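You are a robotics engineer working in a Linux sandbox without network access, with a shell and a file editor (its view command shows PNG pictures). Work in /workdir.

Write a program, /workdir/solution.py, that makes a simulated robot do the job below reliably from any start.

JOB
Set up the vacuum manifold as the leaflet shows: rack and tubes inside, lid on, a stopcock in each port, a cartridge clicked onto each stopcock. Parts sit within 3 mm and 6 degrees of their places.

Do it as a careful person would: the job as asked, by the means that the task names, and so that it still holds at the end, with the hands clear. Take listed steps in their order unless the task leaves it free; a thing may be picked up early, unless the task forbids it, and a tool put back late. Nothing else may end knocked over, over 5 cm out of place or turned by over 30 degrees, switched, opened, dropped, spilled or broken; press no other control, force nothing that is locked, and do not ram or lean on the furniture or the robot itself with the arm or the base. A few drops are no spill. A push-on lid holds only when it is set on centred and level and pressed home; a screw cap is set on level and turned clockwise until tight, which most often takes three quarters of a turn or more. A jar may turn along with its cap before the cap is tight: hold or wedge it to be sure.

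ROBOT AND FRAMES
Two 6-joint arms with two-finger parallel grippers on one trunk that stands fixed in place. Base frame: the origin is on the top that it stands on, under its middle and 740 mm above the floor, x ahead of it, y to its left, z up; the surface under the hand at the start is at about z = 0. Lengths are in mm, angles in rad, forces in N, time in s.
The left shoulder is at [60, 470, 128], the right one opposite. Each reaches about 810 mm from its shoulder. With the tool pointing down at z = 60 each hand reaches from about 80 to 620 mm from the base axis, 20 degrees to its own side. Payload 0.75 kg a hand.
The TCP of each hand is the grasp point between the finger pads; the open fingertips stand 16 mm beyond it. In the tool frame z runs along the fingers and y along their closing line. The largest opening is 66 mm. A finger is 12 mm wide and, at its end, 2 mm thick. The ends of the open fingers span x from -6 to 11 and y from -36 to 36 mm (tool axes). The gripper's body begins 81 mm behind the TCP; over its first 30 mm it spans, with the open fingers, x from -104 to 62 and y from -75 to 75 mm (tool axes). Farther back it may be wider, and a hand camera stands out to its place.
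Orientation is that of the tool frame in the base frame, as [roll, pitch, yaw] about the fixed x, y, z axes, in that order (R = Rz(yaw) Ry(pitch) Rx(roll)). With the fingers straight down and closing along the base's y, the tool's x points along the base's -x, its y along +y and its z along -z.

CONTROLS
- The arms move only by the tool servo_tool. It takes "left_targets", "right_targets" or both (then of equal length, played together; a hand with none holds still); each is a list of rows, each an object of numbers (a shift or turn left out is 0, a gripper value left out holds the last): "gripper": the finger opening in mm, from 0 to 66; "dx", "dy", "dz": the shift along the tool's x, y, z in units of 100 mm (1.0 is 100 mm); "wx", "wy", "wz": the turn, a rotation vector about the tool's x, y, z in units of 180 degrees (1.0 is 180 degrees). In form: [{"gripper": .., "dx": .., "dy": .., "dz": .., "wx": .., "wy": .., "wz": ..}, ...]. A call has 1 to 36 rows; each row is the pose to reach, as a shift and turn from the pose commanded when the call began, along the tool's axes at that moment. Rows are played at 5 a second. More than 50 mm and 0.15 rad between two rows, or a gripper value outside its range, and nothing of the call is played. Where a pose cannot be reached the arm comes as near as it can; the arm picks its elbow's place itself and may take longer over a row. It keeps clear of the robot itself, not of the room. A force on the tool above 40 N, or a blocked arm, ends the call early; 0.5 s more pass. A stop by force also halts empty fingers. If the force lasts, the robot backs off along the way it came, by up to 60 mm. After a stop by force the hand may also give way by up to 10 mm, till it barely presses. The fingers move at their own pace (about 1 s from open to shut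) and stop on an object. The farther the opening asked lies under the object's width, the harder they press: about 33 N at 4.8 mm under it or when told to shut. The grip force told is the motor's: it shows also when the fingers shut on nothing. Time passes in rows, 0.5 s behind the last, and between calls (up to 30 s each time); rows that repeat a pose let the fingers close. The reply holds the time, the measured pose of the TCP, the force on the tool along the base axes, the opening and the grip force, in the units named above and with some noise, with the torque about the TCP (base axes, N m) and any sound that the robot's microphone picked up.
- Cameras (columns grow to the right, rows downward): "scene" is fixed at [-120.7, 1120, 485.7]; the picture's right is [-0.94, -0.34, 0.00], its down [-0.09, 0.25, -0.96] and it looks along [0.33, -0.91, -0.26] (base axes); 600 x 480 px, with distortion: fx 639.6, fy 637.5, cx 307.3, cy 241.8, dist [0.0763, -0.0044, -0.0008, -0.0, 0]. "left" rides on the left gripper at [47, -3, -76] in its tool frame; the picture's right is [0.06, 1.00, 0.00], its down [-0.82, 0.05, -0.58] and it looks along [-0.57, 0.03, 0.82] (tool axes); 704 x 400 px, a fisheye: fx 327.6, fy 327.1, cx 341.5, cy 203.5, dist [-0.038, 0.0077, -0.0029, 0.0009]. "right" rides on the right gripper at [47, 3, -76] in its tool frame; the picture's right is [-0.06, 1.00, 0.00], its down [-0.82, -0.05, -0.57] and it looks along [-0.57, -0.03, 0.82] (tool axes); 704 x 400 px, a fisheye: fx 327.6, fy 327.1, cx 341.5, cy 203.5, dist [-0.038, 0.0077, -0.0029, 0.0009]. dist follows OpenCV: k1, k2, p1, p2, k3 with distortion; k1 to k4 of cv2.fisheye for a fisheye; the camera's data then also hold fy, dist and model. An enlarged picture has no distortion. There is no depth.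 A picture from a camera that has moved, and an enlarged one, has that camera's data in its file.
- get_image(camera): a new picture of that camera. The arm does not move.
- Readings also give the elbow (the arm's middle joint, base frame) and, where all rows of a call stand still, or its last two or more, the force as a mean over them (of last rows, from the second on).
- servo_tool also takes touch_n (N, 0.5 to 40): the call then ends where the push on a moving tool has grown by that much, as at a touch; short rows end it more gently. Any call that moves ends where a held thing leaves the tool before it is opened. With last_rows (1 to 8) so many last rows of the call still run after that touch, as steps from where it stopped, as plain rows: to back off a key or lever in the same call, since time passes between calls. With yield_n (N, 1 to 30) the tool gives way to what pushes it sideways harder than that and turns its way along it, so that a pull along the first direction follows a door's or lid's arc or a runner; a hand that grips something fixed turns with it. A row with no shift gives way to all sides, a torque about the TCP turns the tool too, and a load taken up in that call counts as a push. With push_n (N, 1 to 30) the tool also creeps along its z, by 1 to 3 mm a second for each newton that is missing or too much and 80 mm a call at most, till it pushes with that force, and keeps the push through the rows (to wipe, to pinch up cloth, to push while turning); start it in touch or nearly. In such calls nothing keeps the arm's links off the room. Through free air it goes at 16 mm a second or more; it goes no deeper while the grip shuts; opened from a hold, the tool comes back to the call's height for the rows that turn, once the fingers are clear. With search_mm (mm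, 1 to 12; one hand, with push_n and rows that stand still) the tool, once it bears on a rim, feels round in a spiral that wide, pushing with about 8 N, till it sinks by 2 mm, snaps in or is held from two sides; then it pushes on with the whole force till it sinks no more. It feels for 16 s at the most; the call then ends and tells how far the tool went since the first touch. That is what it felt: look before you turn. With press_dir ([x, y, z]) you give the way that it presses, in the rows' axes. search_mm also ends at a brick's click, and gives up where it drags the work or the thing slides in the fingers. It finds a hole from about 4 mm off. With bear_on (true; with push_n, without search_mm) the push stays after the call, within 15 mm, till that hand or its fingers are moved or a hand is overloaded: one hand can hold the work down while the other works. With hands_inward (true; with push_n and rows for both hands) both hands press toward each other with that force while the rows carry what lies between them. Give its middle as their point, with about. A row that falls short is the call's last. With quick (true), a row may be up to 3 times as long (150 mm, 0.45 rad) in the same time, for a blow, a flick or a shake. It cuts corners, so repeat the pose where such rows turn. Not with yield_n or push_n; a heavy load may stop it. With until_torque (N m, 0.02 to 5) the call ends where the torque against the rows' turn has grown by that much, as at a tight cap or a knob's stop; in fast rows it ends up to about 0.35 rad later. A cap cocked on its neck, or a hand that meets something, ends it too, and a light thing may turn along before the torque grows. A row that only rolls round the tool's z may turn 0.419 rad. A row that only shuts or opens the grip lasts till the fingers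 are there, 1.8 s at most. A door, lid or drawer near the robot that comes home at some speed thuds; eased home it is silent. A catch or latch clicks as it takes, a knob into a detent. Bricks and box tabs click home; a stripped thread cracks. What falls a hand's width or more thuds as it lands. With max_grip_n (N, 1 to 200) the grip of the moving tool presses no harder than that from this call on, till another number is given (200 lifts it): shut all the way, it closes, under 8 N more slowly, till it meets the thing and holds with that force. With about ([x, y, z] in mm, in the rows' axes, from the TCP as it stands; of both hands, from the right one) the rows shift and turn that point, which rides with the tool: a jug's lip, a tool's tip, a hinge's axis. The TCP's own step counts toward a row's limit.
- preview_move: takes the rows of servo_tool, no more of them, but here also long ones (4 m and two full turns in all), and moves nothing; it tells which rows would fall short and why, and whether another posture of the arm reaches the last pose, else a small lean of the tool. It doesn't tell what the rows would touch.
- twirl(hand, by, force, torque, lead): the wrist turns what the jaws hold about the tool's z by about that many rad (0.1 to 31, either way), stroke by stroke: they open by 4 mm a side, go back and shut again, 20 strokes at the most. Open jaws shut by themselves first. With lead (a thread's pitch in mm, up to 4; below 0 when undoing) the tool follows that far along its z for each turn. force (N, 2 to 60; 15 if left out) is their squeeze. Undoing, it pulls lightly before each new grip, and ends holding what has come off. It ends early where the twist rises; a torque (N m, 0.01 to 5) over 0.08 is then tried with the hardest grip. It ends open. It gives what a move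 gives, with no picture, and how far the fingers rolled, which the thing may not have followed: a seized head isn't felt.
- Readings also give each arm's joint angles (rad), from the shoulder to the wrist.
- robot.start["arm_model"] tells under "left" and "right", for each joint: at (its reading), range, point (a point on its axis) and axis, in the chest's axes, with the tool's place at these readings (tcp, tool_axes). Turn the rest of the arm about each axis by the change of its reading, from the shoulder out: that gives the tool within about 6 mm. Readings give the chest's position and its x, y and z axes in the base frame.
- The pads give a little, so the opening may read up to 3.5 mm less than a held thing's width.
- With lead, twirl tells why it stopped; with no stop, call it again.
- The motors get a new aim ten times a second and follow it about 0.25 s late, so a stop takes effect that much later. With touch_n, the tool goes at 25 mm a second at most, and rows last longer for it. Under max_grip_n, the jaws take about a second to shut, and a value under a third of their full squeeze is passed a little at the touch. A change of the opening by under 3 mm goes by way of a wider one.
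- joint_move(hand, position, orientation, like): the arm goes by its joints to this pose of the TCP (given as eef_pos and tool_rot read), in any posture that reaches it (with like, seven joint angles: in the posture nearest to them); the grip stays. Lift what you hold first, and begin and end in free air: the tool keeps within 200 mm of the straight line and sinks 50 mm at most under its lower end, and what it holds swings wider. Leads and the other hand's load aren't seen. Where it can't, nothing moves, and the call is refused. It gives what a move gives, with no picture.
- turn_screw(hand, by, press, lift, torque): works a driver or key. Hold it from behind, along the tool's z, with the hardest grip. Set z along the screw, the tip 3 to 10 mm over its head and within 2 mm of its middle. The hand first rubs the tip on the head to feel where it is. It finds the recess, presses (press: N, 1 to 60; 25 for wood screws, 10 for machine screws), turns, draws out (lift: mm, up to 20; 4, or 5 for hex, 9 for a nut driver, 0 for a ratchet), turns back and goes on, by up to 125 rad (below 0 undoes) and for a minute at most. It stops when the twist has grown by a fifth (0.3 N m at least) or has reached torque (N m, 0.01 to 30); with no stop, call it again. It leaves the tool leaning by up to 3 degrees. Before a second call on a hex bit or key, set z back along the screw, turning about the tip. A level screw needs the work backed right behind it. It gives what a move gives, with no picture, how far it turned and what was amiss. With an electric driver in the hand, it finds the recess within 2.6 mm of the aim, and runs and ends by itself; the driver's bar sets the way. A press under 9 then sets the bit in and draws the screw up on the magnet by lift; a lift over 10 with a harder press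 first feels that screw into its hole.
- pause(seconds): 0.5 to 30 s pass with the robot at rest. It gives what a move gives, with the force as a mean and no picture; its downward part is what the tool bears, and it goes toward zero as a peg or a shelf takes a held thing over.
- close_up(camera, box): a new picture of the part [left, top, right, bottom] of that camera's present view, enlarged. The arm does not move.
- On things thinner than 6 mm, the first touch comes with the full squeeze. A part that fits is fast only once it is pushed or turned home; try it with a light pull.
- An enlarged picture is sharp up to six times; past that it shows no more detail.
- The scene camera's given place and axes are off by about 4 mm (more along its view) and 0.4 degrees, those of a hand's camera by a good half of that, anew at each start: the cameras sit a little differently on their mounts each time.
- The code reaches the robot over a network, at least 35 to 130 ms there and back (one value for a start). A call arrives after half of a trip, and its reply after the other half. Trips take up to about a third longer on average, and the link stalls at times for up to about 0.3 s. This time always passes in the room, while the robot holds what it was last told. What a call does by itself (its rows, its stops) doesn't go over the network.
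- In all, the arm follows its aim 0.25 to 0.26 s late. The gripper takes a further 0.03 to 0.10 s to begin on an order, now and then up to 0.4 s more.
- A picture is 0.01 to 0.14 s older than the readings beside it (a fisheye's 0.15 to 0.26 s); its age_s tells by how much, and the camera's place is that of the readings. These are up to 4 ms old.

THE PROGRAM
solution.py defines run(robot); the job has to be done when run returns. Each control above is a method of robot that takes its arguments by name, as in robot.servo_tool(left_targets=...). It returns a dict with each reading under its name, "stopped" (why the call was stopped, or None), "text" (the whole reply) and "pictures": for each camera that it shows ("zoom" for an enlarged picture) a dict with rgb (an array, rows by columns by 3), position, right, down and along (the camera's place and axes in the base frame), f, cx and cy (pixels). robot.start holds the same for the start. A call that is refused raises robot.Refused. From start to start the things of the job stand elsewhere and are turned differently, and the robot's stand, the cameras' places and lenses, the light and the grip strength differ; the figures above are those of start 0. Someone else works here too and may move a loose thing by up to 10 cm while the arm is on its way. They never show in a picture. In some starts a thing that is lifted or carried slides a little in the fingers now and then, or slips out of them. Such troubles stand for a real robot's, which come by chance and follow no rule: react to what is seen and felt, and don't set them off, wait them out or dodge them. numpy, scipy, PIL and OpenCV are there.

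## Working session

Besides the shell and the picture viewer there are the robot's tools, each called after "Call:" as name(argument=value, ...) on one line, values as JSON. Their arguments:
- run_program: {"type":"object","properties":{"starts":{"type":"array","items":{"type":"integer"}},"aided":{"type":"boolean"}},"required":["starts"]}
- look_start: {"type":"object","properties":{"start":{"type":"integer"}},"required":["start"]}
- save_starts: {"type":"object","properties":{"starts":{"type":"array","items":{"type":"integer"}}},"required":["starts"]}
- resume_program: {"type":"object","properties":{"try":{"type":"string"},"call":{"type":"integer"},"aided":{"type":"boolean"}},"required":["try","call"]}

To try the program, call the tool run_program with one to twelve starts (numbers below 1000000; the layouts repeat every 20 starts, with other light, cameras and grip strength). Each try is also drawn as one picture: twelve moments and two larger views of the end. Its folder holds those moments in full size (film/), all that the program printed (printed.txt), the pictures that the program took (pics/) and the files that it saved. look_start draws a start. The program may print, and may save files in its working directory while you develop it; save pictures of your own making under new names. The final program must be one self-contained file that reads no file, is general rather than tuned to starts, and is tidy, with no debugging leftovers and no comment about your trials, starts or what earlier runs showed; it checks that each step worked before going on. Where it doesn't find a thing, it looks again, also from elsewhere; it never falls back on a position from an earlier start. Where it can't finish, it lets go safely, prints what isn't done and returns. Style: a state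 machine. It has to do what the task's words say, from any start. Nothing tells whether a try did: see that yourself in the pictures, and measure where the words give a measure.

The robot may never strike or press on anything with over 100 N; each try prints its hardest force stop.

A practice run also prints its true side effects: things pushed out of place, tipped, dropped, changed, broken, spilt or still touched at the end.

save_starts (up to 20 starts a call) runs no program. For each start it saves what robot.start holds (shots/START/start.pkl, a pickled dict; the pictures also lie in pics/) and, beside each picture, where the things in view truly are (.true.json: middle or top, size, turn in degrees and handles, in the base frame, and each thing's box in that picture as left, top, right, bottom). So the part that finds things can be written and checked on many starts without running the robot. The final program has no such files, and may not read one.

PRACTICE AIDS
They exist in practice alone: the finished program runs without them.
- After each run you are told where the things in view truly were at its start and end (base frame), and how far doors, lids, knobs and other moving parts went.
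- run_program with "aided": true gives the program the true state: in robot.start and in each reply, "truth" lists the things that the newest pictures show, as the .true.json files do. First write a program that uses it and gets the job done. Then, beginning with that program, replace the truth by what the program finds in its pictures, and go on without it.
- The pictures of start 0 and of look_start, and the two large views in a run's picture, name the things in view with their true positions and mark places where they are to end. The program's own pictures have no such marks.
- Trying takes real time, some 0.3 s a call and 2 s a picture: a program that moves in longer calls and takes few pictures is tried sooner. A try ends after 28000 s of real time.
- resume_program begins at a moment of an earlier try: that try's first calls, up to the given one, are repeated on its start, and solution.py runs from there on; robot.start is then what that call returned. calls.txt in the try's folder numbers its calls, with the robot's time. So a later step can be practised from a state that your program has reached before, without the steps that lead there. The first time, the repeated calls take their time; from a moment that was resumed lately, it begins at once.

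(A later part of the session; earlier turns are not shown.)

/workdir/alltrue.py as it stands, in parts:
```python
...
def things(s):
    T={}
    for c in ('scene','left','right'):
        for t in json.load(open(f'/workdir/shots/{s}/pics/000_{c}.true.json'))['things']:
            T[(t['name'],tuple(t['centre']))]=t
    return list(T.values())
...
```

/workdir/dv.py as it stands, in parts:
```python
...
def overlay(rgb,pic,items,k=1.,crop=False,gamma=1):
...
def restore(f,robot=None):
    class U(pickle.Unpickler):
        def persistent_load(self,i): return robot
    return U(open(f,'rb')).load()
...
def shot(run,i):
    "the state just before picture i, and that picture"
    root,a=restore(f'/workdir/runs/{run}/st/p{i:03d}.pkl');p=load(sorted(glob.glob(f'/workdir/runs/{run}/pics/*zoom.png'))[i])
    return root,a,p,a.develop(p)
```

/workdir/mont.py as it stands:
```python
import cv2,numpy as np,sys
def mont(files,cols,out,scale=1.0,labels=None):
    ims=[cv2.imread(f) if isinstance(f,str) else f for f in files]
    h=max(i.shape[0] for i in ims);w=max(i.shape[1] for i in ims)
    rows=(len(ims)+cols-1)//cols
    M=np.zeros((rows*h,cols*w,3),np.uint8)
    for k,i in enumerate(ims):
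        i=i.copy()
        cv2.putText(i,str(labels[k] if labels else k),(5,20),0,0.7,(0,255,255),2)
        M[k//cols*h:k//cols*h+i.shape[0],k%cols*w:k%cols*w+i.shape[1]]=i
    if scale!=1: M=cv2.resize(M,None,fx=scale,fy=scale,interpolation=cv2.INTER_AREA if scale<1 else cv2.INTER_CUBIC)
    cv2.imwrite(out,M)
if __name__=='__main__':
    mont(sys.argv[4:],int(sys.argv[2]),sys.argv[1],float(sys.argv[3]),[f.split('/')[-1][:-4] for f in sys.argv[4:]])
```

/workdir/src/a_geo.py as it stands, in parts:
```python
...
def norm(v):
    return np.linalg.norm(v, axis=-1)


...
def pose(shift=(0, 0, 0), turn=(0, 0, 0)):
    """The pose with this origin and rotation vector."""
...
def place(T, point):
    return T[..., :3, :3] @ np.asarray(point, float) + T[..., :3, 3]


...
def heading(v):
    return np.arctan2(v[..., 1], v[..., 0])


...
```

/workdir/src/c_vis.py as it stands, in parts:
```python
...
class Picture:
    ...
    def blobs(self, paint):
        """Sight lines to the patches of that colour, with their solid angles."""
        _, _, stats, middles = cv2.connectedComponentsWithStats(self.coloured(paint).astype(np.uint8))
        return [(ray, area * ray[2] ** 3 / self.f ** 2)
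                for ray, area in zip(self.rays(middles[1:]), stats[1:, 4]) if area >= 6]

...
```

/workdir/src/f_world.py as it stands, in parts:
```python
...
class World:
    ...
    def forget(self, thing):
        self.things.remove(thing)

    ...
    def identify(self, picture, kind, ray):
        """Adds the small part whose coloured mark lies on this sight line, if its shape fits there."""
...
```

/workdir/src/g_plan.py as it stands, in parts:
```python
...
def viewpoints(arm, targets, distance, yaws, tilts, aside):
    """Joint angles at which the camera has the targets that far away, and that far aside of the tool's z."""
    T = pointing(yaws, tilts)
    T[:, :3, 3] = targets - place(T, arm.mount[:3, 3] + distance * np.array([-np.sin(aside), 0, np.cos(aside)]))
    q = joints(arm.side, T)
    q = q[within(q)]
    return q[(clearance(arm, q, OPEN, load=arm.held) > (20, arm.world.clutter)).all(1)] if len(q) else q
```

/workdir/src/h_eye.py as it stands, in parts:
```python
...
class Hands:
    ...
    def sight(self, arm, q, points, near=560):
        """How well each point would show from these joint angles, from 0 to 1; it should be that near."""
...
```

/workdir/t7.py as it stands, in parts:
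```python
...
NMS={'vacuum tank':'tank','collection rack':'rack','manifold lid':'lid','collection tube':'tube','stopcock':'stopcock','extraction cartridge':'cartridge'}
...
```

Call:
run_program(starts=[61,62,63,68,70,75])

```text
start 61: the program ran to its end; ended at 174 s after 57 calls; force stops 0; side effects: none; picture: runs/019_start61/film.png
truly, at the start (base frame, mm): vacuum tank middle [334.0, -5.0, 61.0], turned -87.0 degrees; collection rack middle [155.0, 2.0, 48.0], turned -78.0 degrees; collection tube middle [363.0, 332.0, 49.0], turned -89.0 degrees; collection tube middle [364.0, 270.0, 49.0], turned -89.0 degrees; collection tube middle [365.0, 208.0, 49.0], turned -89.0 degrees; collection tube middle [448.0, 333.0, 49.0], turned -89.0 degrees; collection tube middle [449.0, 271.0, 49.0], turned -89.0 degrees; collection tube middle [450.0, 209.0, 49.0], turned -89.0 degrees; manifold lid middle [245.0, -280.0, 24.0], turned -90.0 degrees; stopcock middle [451.0, 46.0, 19.0], turned -142.0 degrees; stopcock middle [76.0, -149.0, 19.0], turned 59.0 degrees; stopcock middle [447.0, -127.0, 19.0], turned 83.0 degrees; stopcock middle [241.0, -36.0, 19.0], turned 27.0 degrees; stopcock middle [321.0, -284.0, 23.0], turned 68.0 degrees; stopcock middle [485.0, -334.0, 23.0], turned -63.0 degrees; extraction cartridge middle [446.0, 109.0, 9.0], turned -85.0 degrees
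truly, at the end (base frame, mm): vacuum tank middle [334.0, -5.0, 61.0], turned -87.0 degrees; collection rack middle [155.0, 2.0, 48.0], turned -78.0 degrees; collection tube middle [363.0, 332.0, 49.0], turned -89.0 degrees; collection tube middle [364.0, 270.0, 49.0], turned -89.0 degrees; collection tube middle [365.0, 208.0, 49.0], turned -89.0 degrees; collection tube middle [448.0, 333.0, 49.0], turned -89.0 degrees; collection tube middle [449.0, 271.0, 49.0], turned -89.0 degrees; collection tube middle [450.0, 209.0, 49.0], turned -89.0 degrees; manifold lid middle [245.0, -280.0, 24.0], turned -90.0 degrees; stopcock middle [451.0, 46.0, 19.0], turned -142.0 degrees; stopcock middle [76.0, -149.0, 19.0], turned 59.0 degrees; stopcock middle [447.0, -127.0, 19.0], turned 83.0 degrees; stopcock middle [241.0, -36.0, 19.0], turned 27.0 degrees; stopcock middle [321.0, -284.0, 23.0], turned 68.0 degrees; stopcock middle [485.0, -334.0, 23.0], turned -63.0 degrees; extraction cartridge middle [446.0, 109.0, 9.0], turned -85.0 degrees
surveys 13 missing [] hints 12 visits 6 found 6 6 hints 0 pics 27 cpu 63

start 62: the program ran to its end; ended at 216 s after 72 calls; force stops 0; side effects: none; picture: runs/019_start62/film.png
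truly, at the start (base frame, mm): vacuum tank middle [190.0, -66.0, 61.0], turned -174.0 degrees; collection rack middle [250.0, 270.0, 52.0], turned -90.0 degrees; collection tube middle [365.0, 332.0, 49.0], turned -90.0 degrees; collection tube middle [365.0, 270.0, 49.0], turned -90.0 degrees; collection tube middle [365.0, 208.0, 49.0], turned -90.0 degrees; collection tube middle [450.0, 332.0, 49.0], turned -90.0 degrees; collection tube middle [450.0, 270.0, 49.0], turned -90.0 degrees; collection tube middle [450.0, 208.0, 49.0], turned -90.0 degrees; manifold lid middle [245.0, -280.0, 24.0], turned -90.0 degrees; stopcock middle [482.0, -42.0, 19.0], turned 29.0 degrees; stopcock middle [420.0, -31.0, 19.0], turned 145.0 degrees; stopcock middle [137.0, -303.0, 5.0], turned -85.0 degrees; stopcock middle [131.0, -284.0, 19.0], turned 72.0 degrees; stopcock middle [332.0, -249.0, 23.0], turned -17.0 degrees; stopcock middle [447.0, -467.0, 19.0], turned 55.0 degrees; extraction cartridge middle [416.0, 39.0, 9.0], turned -5.0 degrees
truly, at the end (base frame, mm): vacuum tank middle [190.0, -66.0, 61.0], turned -174.0 degrees; collection rack middle [250.0, 270.0, 52.0], turned -90.0 degrees; collection tube middle [365.0, 332.0, 49.0], turned -90.0 degrees; collection tube middle [365.0, 270.0, 49.0], turned -90.0 degrees; collection tube middle [365.0, 208.0, 49.0], turned -90.0 degrees; collection tube middle [450.0, 332.0, 49.0], turned -90.0 degrees; collection tube middle [450.0, 270.0, 49.0], turned -90.0 degrees; collection tube middle [450.0, 208.0, 49.0], turned -90.0 degrees; manifold lid middle [245.0, -280.0, 24.0], turned -90.0 degrees; stopcock middle [482.0, -42.0, 19.0], turned 29.0 degrees; stopcock middle [420.0, -31.0, 19.0], turned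 145.0 degrees; stopcock middle [137.0, -303.0, 5.0], turned -85.0 degrees; stopcock middle [131.0, -284.0, 19.0], turned 72.0 degrees; stopcock middle [332.0, -249.0, 23.0], turned -17.0 degrees; stopcock middle [447.0, -467.0, 19.0], turned 55.0 degrees; extraction cartridge middle [416.0, 39.0, 9.0], turned -5.0 degrees
surveys 12 missing [] hints 12 visits 13 found 6 4 hints 2 pics 33 cpu 79

start 63: the program ran to its end; ended at 240 s after 62 calls; force stops 0; side effects: none; picture: runs/019_start63/film.png
truly, at the start (base frame, mm): vacuum tank middle [335.0, -5.0, 61.0], turned -90.0 degrees; collection rack middle [234.0, 278.0, 52.0], turned -97.0 degrees; collection tube middle [356.0, 325.0, 49.0], turned -97.0 degrees; collection tube middle [348.0, 263.0, 49.0], turned -97.0 degrees; collection tube middle [340.0, 202.0, 49.0], turned -97.0 degrees; collection tube middle [440.0, 314.0, 49.0], turned -97.0 degrees; collection tube middle [432.0, 252.0, 49.0], turned -97.0 degrees; collection tube middle [424.0, 191.0, 49.0], turned -97.0 degrees; manifold lid middle [245.0, -280.0, 24.0], turned -90.0 degrees; stopcock middle [214.0, 46.0, 19.0], turned -118.0 degrees; stopcock middle [485.0, -241.0, 9.0], turned -92.0 degrees; stopcock middle [251.0, -3.0, 19.0], turned 38.0 degrees; stopcock middle [521.0, -526.0, 19.0], turned 160.0 degrees; stopcock middle [432.0, -129.0, 19.0], turned -168.0 degrees; stopcock middle [349.0, -148.0, 19.0], turned -32.0 degrees; extraction cartridge middle [604.0, -295.0, 9.0], turned -133.0 degrees
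truly, at the end (base frame, mm): vacuum tank middle [335.0, -5.0, 61.0], turned -90.0 degrees; collection rack middle [234.0, 278.0, 52.0], turned -97.0 degrees; collection tube middle [356.0, 325.0, 49.0], turned -97.0 degrees; collection tube middle [348.0, 263.0, 49.0], turned -97.0 degrees; collection tube middle [340.0, 202.0, 49.0], turned -97.0 degrees; collection tube middle [440.0, 314.0, 49.0], turned -97.0 degrees; collection tube middle [432.0, 252.0, 49.0], turned -97.0 degrees; collection tube middle [424.0, 191.0, 49.0], turned -97.0 degrees; manifold lid middle [245.0, -280.0, 24.0], turned -90.0 degrees; stopcock middle [214.0, 46.0, 19.0], turned -118.0 degrees; stopcock middle [485.0, -241.0, 9.0], turned -92.0 degrees; stopcock middle [251.0, -3.0, 19.0], turned 38.0 degrees; stopcock middle [521.0, -526.0, 19.0], turned 160.0 degrees; stopcock middle [432.0, -129.0, 19.0], turned -168.0 degrees; stopcock middle [349.0, -148.0, 19.0], turned -32.0 degrees; extraction cartridge middle [604.0, -295.0, 9.0], turned -133.0 degrees
surveys 10 missing [] hints 13 visits 13 found 3 5 hints 4 pics 21 cpu 57

start 68: the program ran to its end; ended at 179 s after 52 calls; force stops 0; side effects: none; picture: runs/019_start68/film.png
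truly, at the start (base frame, mm): vacuum tank middle [417.0, -35.0, 61.0], turned -18.0 degrees; collection rack middle [277.0, 233.0, 52.0], turned -96.0 degrees; collection tube middle [398.0, 284.0, 49.0], turned -96.0 degrees; collection tube middle [392.0, 222.0, 49.0], turned -96.0 degrees; collection tube middle [386.0, 160.0, 49.0], turned -96.0 degrees; collection tube middle [482.0, 275.0, 49.0], turned -96.0 degrees; collection tube middle [476.0, 214.0, 49.0], turned -96.0 degrees; collection tube middle [470.0, 152.0, 49.0], turned -96.0 degrees; manifold lid middle [295.0, -330.0, 24.0], turned -90.0 degrees; stopcock middle [456.0, -411.0, 9.0], turned 107.0 degrees; stopcock middle [166.0, -278.0, 19.0], turned -64.0 degrees; stopcock middle [315.0, -181.0, 19.0], turned 62.0 degrees; stopcock middle [247.0, 52.0, 19.0], turned 129.0 degrees; stopcock middle [376.0, -199.0, 19.0], turned 40.0 degrees; stopcock middle [474.0, -317.0, 23.0], turned -100.0 degrees; extraction cartridge middle [539.0, -324.0, 12.0], turned 180.0 degrees
truly, at the end (base frame, mm): vacuum tank middle [417.0, -35.0, 61.0], turned -18.0 degrees; collection rack middle [277.0, 233.0, 52.0], turned -96.0 degrees; collection tube middle [398.0, 284.0, 49.0], turned -96.0 degrees; collection tube middle [392.0, 222.0, 49.0], turned -96.0 degrees; collection tube middle [386.0, 160.0, 49.0], turned -96.0 degrees; collection tube middle [482.0, 275.0, 49.0], turned -96.0 degrees; collection tube middle [476.0, 214.0, 49.0], turned -96.0 degrees; collection tube middle [470.0, 152.0, 49.0], turned -96.0 degrees; manifold lid middle [295.0, -330.0, 24.0], turned -90.0 degrees; stopcock middle [456.0, -411.0, 9.0], turned 107.0 degrees; stopcock middle [166.0, -278.0, 19.0],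 turned -64.0 degrees; stopcock middle [315.0, -181.0, 19.0], turned 62.0 degrees; stopcock middle [247.0, 52.0, 19.0], turned 129.0 degrees; stopcock middle [376.0, -199.0, 19.0], turned 40.0 degrees; stopcock middle [474.0, -317.0, 23.0], turned -100.0 degrees; extraction cartridge middle [539.0, -324.0, 12.0], turned 180.0 degrees
surveys 9 missing [] hints 12 visits 13 found 3 4 hints 5 pics 17 cpu 54

start 70: the program ran to its end; ended at 199 s after 58 calls; force stops 0; side effects: none; picture: runs/019_start70/film.png
truly, at the start (base frame, mm): vacuum tank middle [335.0, -5.0, 61.0], turned -90.0 degrees; collection rack middle [191.0, 291.0, 52.0], turned -99.0 degrees; collection tube middle [314.0, 333.0, 49.0], turned -99.0 degrees; collection tube middle [304.0, 272.0, 49.0], turned -99.0 degrees; collection tube middle [294.0, 211.0, 49.0], turned -99.0 degrees; collection tube middle [398.0, 320.0, 49.0], turned -99.0 degrees; collection tube middle [388.0, 259.0, 49.0], turned -99.0 degrees; collection tube middle [378.0, 197.0, 49.0], turned -99.0 degrees; manifold lid middle [245.0, -280.0, 24.0], turned -90.0 degrees; stopcock middle [490.0, -343.0, 23.0], turned -118.0 degrees; stopcock middle [248.0, 44.0, 19.0], turned 92.0 degrees; stopcock middle [97.0, -59.0, 19.0], turned -159.0 degrees; stopcock middle [319.0, -482.0, 19.0], turned 83.0 degrees; stopcock middle [563.0, -253.0, 19.0], turned 58.0 degrees; stopcock middle [476.0, -272.0, 23.0], turned 107.0 degrees; extraction cartridge middle [406.0, -140.0, 8.0], turned -90.0 degrees
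truly, at the end (base frame, mm): vacuum tank middle [335.0, -5.0, 61.0], turned -90.0 degrees; collection rack middle [191.0, 291.0, 52.0], turned -99.0 degrees; collection tube middle [314.0, 333.0, 49.0], turned -99.0 degrees; collection tube middle [304.0, 272.0, 49.0], turned -99.0 degrees; collection tube middle [294.0, 211.0, 49.0], turned -99.0 degrees; collection tube middle [398.0, 320.0, 49.0], turned -99.0 degrees; collection tube middle [388.0, 259.0, 49.0], turned -99.0 degrees; collection tube middle [378.0, 197.0, 49.0], turned -99.0 degrees; manifold lid middle [245.0, -280.0, 24.0], turned -90.0 degrees; stopcock middle [490.0, -343.0, 23.0], turned -118.0 degrees; stopcock middle [248.0, 44.0, 19.0], turned 92.0 degrees; stopcock middle [97.0, -59.0, 19.0], turned -159.0 degrees; stopcock middle [319.0, -482.0, 19.0], turned 83.0 degrees; stopcock middle [563.0, -253.0, 19.0], turned 58.0 degrees; stopcock middle [476.0, -272.0, 23.0], turned 107.0 degrees; extraction cartridge middle [406.0, -140.0, 8.0], turned -90.0 degrees
surveys 11 missing [] hints 13 visits 13 found 4 3 hints 6 pics 22 cpu 58

start 75: the program ran to its end; ended at 117 s after 37 calls; force stops 0; side effects: none; picture: runs/019_start75/film.png
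truly, at the start (base frame, mm): vacuum tank middle [253.0, -53.0, 61.0], turned -176.0 degrees; collection rack middle [243.0, 207.0, 52.0], turned 97.0 degrees; collection tube middle [359.0, 275.0, 49.0], turned -93.0 degrees; collection tube middle [355.0, 213.0, 49.0], turned -93.0 degrees; collection tube middle [352.0, 151.0, 49.0], turned -93.0 degrees; collection tube middle [444.0, 270.0, 49.0], turned -93.0 degrees; collection tube middle [440.0, 208.0, 49.0], turned -93.0 degrees; collection tube middle [436.0, 146.0, 49.0], turned -93.0 degrees; manifold lid middle [278.0, -313.0, 24.0], turned -90.0 degrees; stopcock middle [530.0, -542.0, 19.0], turned 160.0 degrees; stopcock middle [365.0, -379.0, 23.0], turned 17.0 degrees; stopcock middle [474.0, -252.0, 23.0], turned 171.0 degrees; stopcock middle [406.0, -56.0, 19.0], turned -87.0 degrees; stopcock middle [669.0, -334.0, 19.0], turned -140.0 degrees; stopcock middle [488.0, -508.0, 19.0], turned -18.0 degrees; extraction cartridge middle [476.0, -40.0, 9.0], turned 19.0 degrees
truly, at the end (base frame, mm): vacuum tank middle [253.0, -53.0, 61.0], turned -176.0 degrees; collection rack middle [243.0, 207.0, 52.0], turned 97.0 degrees; collection tube middle [359.0, 275.0, 49.0], turned -93.0 degrees; collection tube middle [355.0, 213.0, 49.0], turned -93.0 degrees; collection tube middle [352.0, 151.0, 49.0], turned -93.0 degrees; collection tube middle [444.0, 270.0, 49.0], turned -93.0 degrees; collection tube middle [440.0, 208.0, 49.0], turned -93.0 degrees; collection tube middle [436.0, 146.0, 49.0], turned -93.0 degrees; manifold lid middle [278.0, -313.0, 24.0], turned -90.0 degrees; stopcock middle [530.0, -542.0, 19.0], turned 160.0 degrees; stopcock middle [365.0, -379.0, 23.0],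 turned 17.0 degrees; stopcock middle [474.0, -252.0, 23.0], turned 171.0 degrees; stopcock middle [406.0, -56.0, 19.0], turned -87.0 degrees; stopcock middle [669.0, -334.0, 19.0], turned -140.0 degrees; stopcock middle [488.0, -508.0, 19.0], turned -18.0 degrees; extraction cartridge middle [476.0, -40.0, 9.0], turned 19.0 degrees
surveys 8 missing [] hints 12 visits 4 found 6 6 hints 0 pics 16 cpu 49
```

```bash
cd /workdir; cat > /tmp/b.py <<'E'
import sys; sys.path.insert(0,'/workdir')
from t7 import *
ims=[]
for s in (61,62,63,68,70,75):
    run=f'019_start{s}';h=restore(f'runs/{run}/st/end.pkl');w=h.world;T=things(s%20)
    print(s,'hints',[(x.kind[0],*x.at[:2].astype(int).tolist(),int(sum(norm(x.at-e)<40 for e in h.examined))) for x in w.hints])
    o=''
    for t in w.things:
        c=[x for x in T if NMS[x['name']]==t.kind and norm(t.middle-x['centre'])<20]
        if c and t.kind!='tube': o+=f"{t.kind[0]}{(t.middle-c[0]['centre']).round(0).astype(int)}"+(f"{(heading(t.pose[:3,0])/DEG-c[0]['yaw']+180)%360-180:.0f}/{np.arccos(t.pose[2,2])/DEG:.0f}" if t.kind=='stopcock' else '')+f"{'!'*t.misses} "
    print('   ',o)
    a=h.arms[1]
    for x in w.hints[:2]:
        q=viewpoints(a,np.tile(x.at,(500,1)),280,RANDOM.uniform(-np.pi,np.pi,500),RANDOM.uniform(-55,35,500)*DEG,22*DEG)
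        print('     ',len(q),np.sort([h.sight(a,k,x.at[None],300)[0] for k in q[:30]])[::-1][:8])
E
python3 /tmp/b.py; python3 mont.py v/a.png 7 0.36 $(ls runs/019_start62/pics/*zoom.png | tail -21)
```

```text
61 hints []
    t[2 9 0]!! r[ 2  0 -2] l[ 3  0 -2] s[ 4 -1  6]1/1 s[-1  7 10]-1/2 s[ 5  4 10]1/1 c[3 0 0] s[ 3  4 10]1/1 s[ 3 -3  5]0/0 s[2 1 8]-0/0 
62 hints [('c', 400, -431, 4), ('c', 502, -142, 5)]
    r[0 1 0] t[0 0 0] l[ 0  0 -1]! s[-2 -1  1]-0/1 s[ 1 -5  5]-1/1 s[ 0 -2  3]-0/2 c[1 0 2] s[ 0 -1  3]-0/90 s[-4 -1 10]-1/1 s[-3  0  5]-1/1 
      309 [1. 1. 1. 1. 1. 1. 1. 1.]
      216 [1. 1. 1. 1. 1. 1. 1. 1.]
63 hints [('s', 450, -200, 0), ('s', 254, -7, 0), ('s', 208, 50, 0), ('c', 365, -436, 4)]
    r[ 1 -2  0] l[-1 -2 -1] t[ 1 -2  0] s[-1 -5  4]3/90 c[ 1 -4 -1] s[ 1 -6  4]-1/1 c[ 1 -3  2] 
      341 [0. 0. 0. 0. 0. 0. 0. 0.]
      302 [1. 1. 1. 1. 1. 1. 1. 1.]
68 hints [('c', 518, -351, 0), ('s', 164, -284, 0), ('s', 251, 56, 0), ('c', 214, -269, 0), ('c', 520, -136, 3)]
    r[-1  2  0] t[4 3 0] l[6 1 0] s[ 8  4 11]6/91 s[ 7  0 11]1/1 s[ 7 -4 10]1/1 c[6 2 3] 
      299 [0. 0. 0. 0. 0. 0. 0. 0.]
      207 [1. 1. 1. 1. 1. 1. 1. 1.]
70 hints [('c', 448, -352, 0), ('s', 250, 47, 0), ('s', 97, -67, 0), ('c', 150, -303, 1), ('c', 427, -143, 2), ('c', 463, 44, 2)]
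    r[-7  0  0] l[ 0  1 -2] t[-3  2 -1] s[ 2  6 10]2/1 s[0 3 8]1/0 s[-2  1 10]1/1 s[-1  0  6]0/1 
      351 [0. 0. 0. 0. 0. 0. 0. 0.]
      173 [1. 1. 1. 1. 1. 1. 1. 1.]
75 hints []
    r[ 3 -1 -1] l[ 2 -1 -1] t[2 0 0] s[-5 -4 10]-1/3 s[0 0 6]-0/0 s[-1  2  9]-1/2 s[ 2 -3 11]0/1 s[ 5 -6  7]1/1 c[ 3  4 -2] s[2 2 9]-0/1 
```

View /workdir/v/a.png

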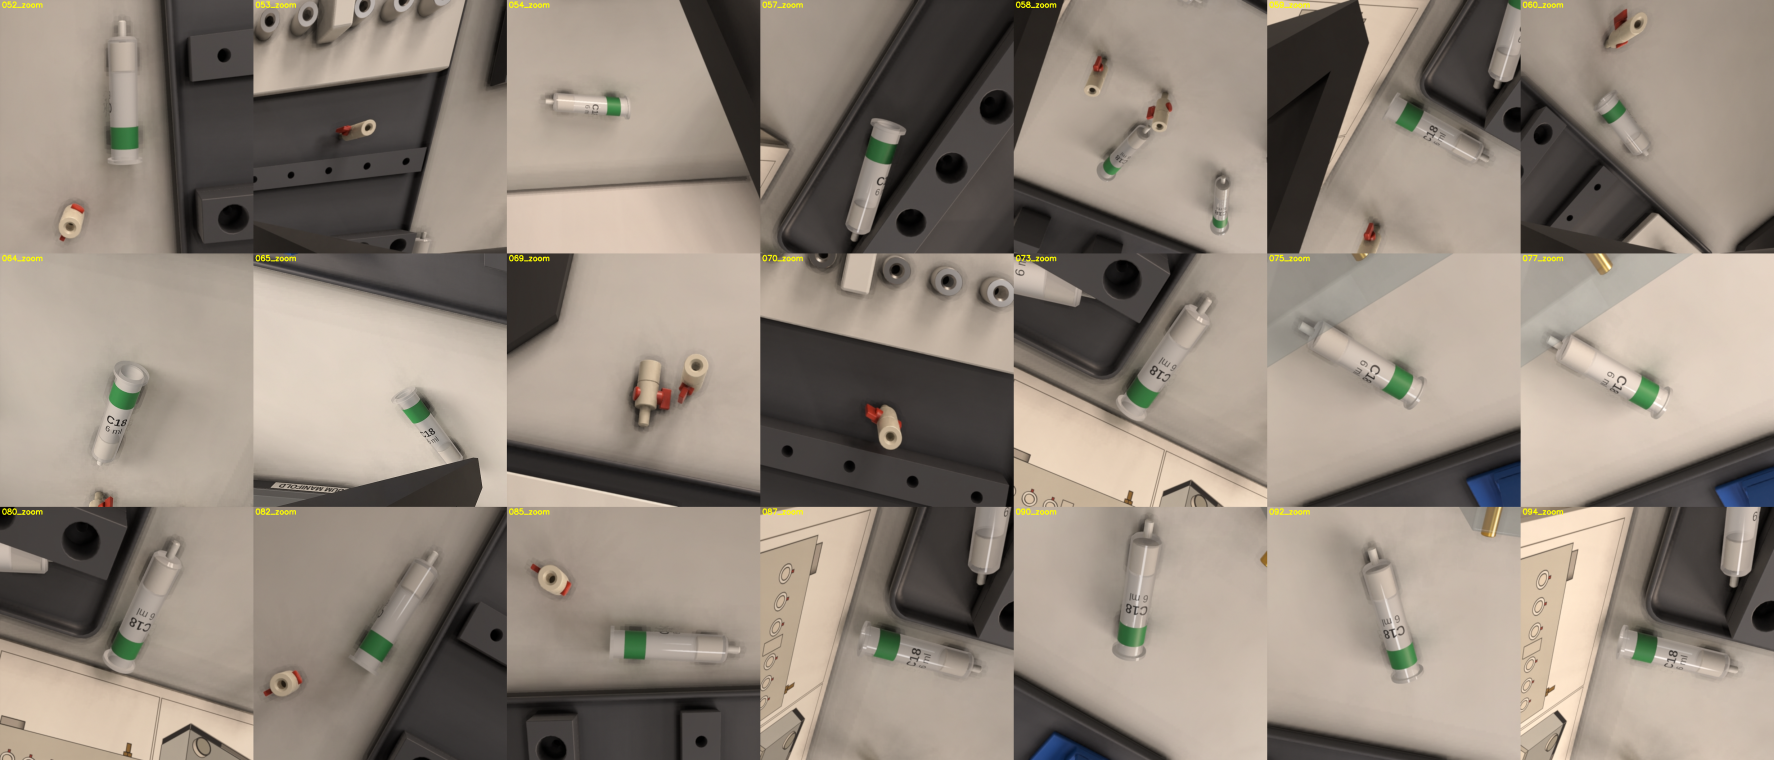

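```bash
cd /workdir; cat > /tmp/b.py <<'E'
import sys; sys.path.insert(0,'/workdir')
from t7 import *
import dv
ims=[];log=[]
_F=dv.Fit.sound
def sound(f): log.append(f);return _F(f)
dv.Fit.sound=sound
for run,ii in (('019_start62',(12,17,23,24,27,29,30,31)),('019_start70',(18,19,20,21))):
  for i in ii:
    h,a,p,pic=shot(run,i);w=h.world
    for t in w.all('cartridge'): w.forget(t)
    ray=max(pic.blobs('green'),key=lambda b:b[1])[0];t=time.time()
    ok=w.identify(pic,'cartridge',a.lens.pose[:3,:3]@ray);f=log[-1];W=a.lens.pose@f.M
    print(i,ok,f'm{f.matched:.2f} c{f.colour:.2f} l{f.least:.2f} s{f.surprise:.0f} merit{f.merit:.2f} z{place(W,37*Z)[2]:.0f} tilt{np.arccos(W[2,2])/DEG:.0f} {time.time()-t:.2f}s')
    im=overlay(p['rgb'],pic,[(SHAPES['cartridge'],f.M,(0,0,255))],1.2,True);s=440/max(im.shape);cv2.imwrite(f'/tmp/o{len(ims):02d}.png',cv2.resize(im,None,fx=s,fy=s));ims.append(f'/tmp/o{len(ims):02d}.png')
mont(ims,4,'v/a.png',1)
E
python3 /tmp/b.py
```

```text
12 False m0.17 c0.15 l0.10 s0 merit0.11 z20 tilt96 1.36s
17 False m0.24 c0.12 l0.13 s0 merit0.17 z1 tilt93 0.85s
23 False m0.21 c0.12 l0.07 s0 merit0.16 z11 tilt88 0.59s
24 False m0.60 c0.97 l0.14 s10 merit0.45 z6 tilt88 0.47s
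27 True m0.74 c0.98 l0.57 s0 merit0.66 z7 tilt89 0.63s
29 False m0.19 c0.14 l0.06 s0 merit0.14 z14 tilt91 0.66s
30 False m0.23 c0.32 l0.10 s2 merit0.18 z8 tilt111 0.57s
31 False m0.60 c0.99 l0.18 s1 merit0.44 z9 tilt89 0.72s
18 False m0.31 c0.28 l0.12 s0 merit0.24 z22 tilt116 0.60s
19 True m0.92 c0.94 l0.67 s1 merit0.88 z8 tilt88 0.62s
20 False m0.43 c0.00 l0.12 s1 merit0.41 z15 tilt131 0.53s
21 True m0.85 c0.90 l0.65 s0 merit0.73 z7 tilt88 0.53s
```

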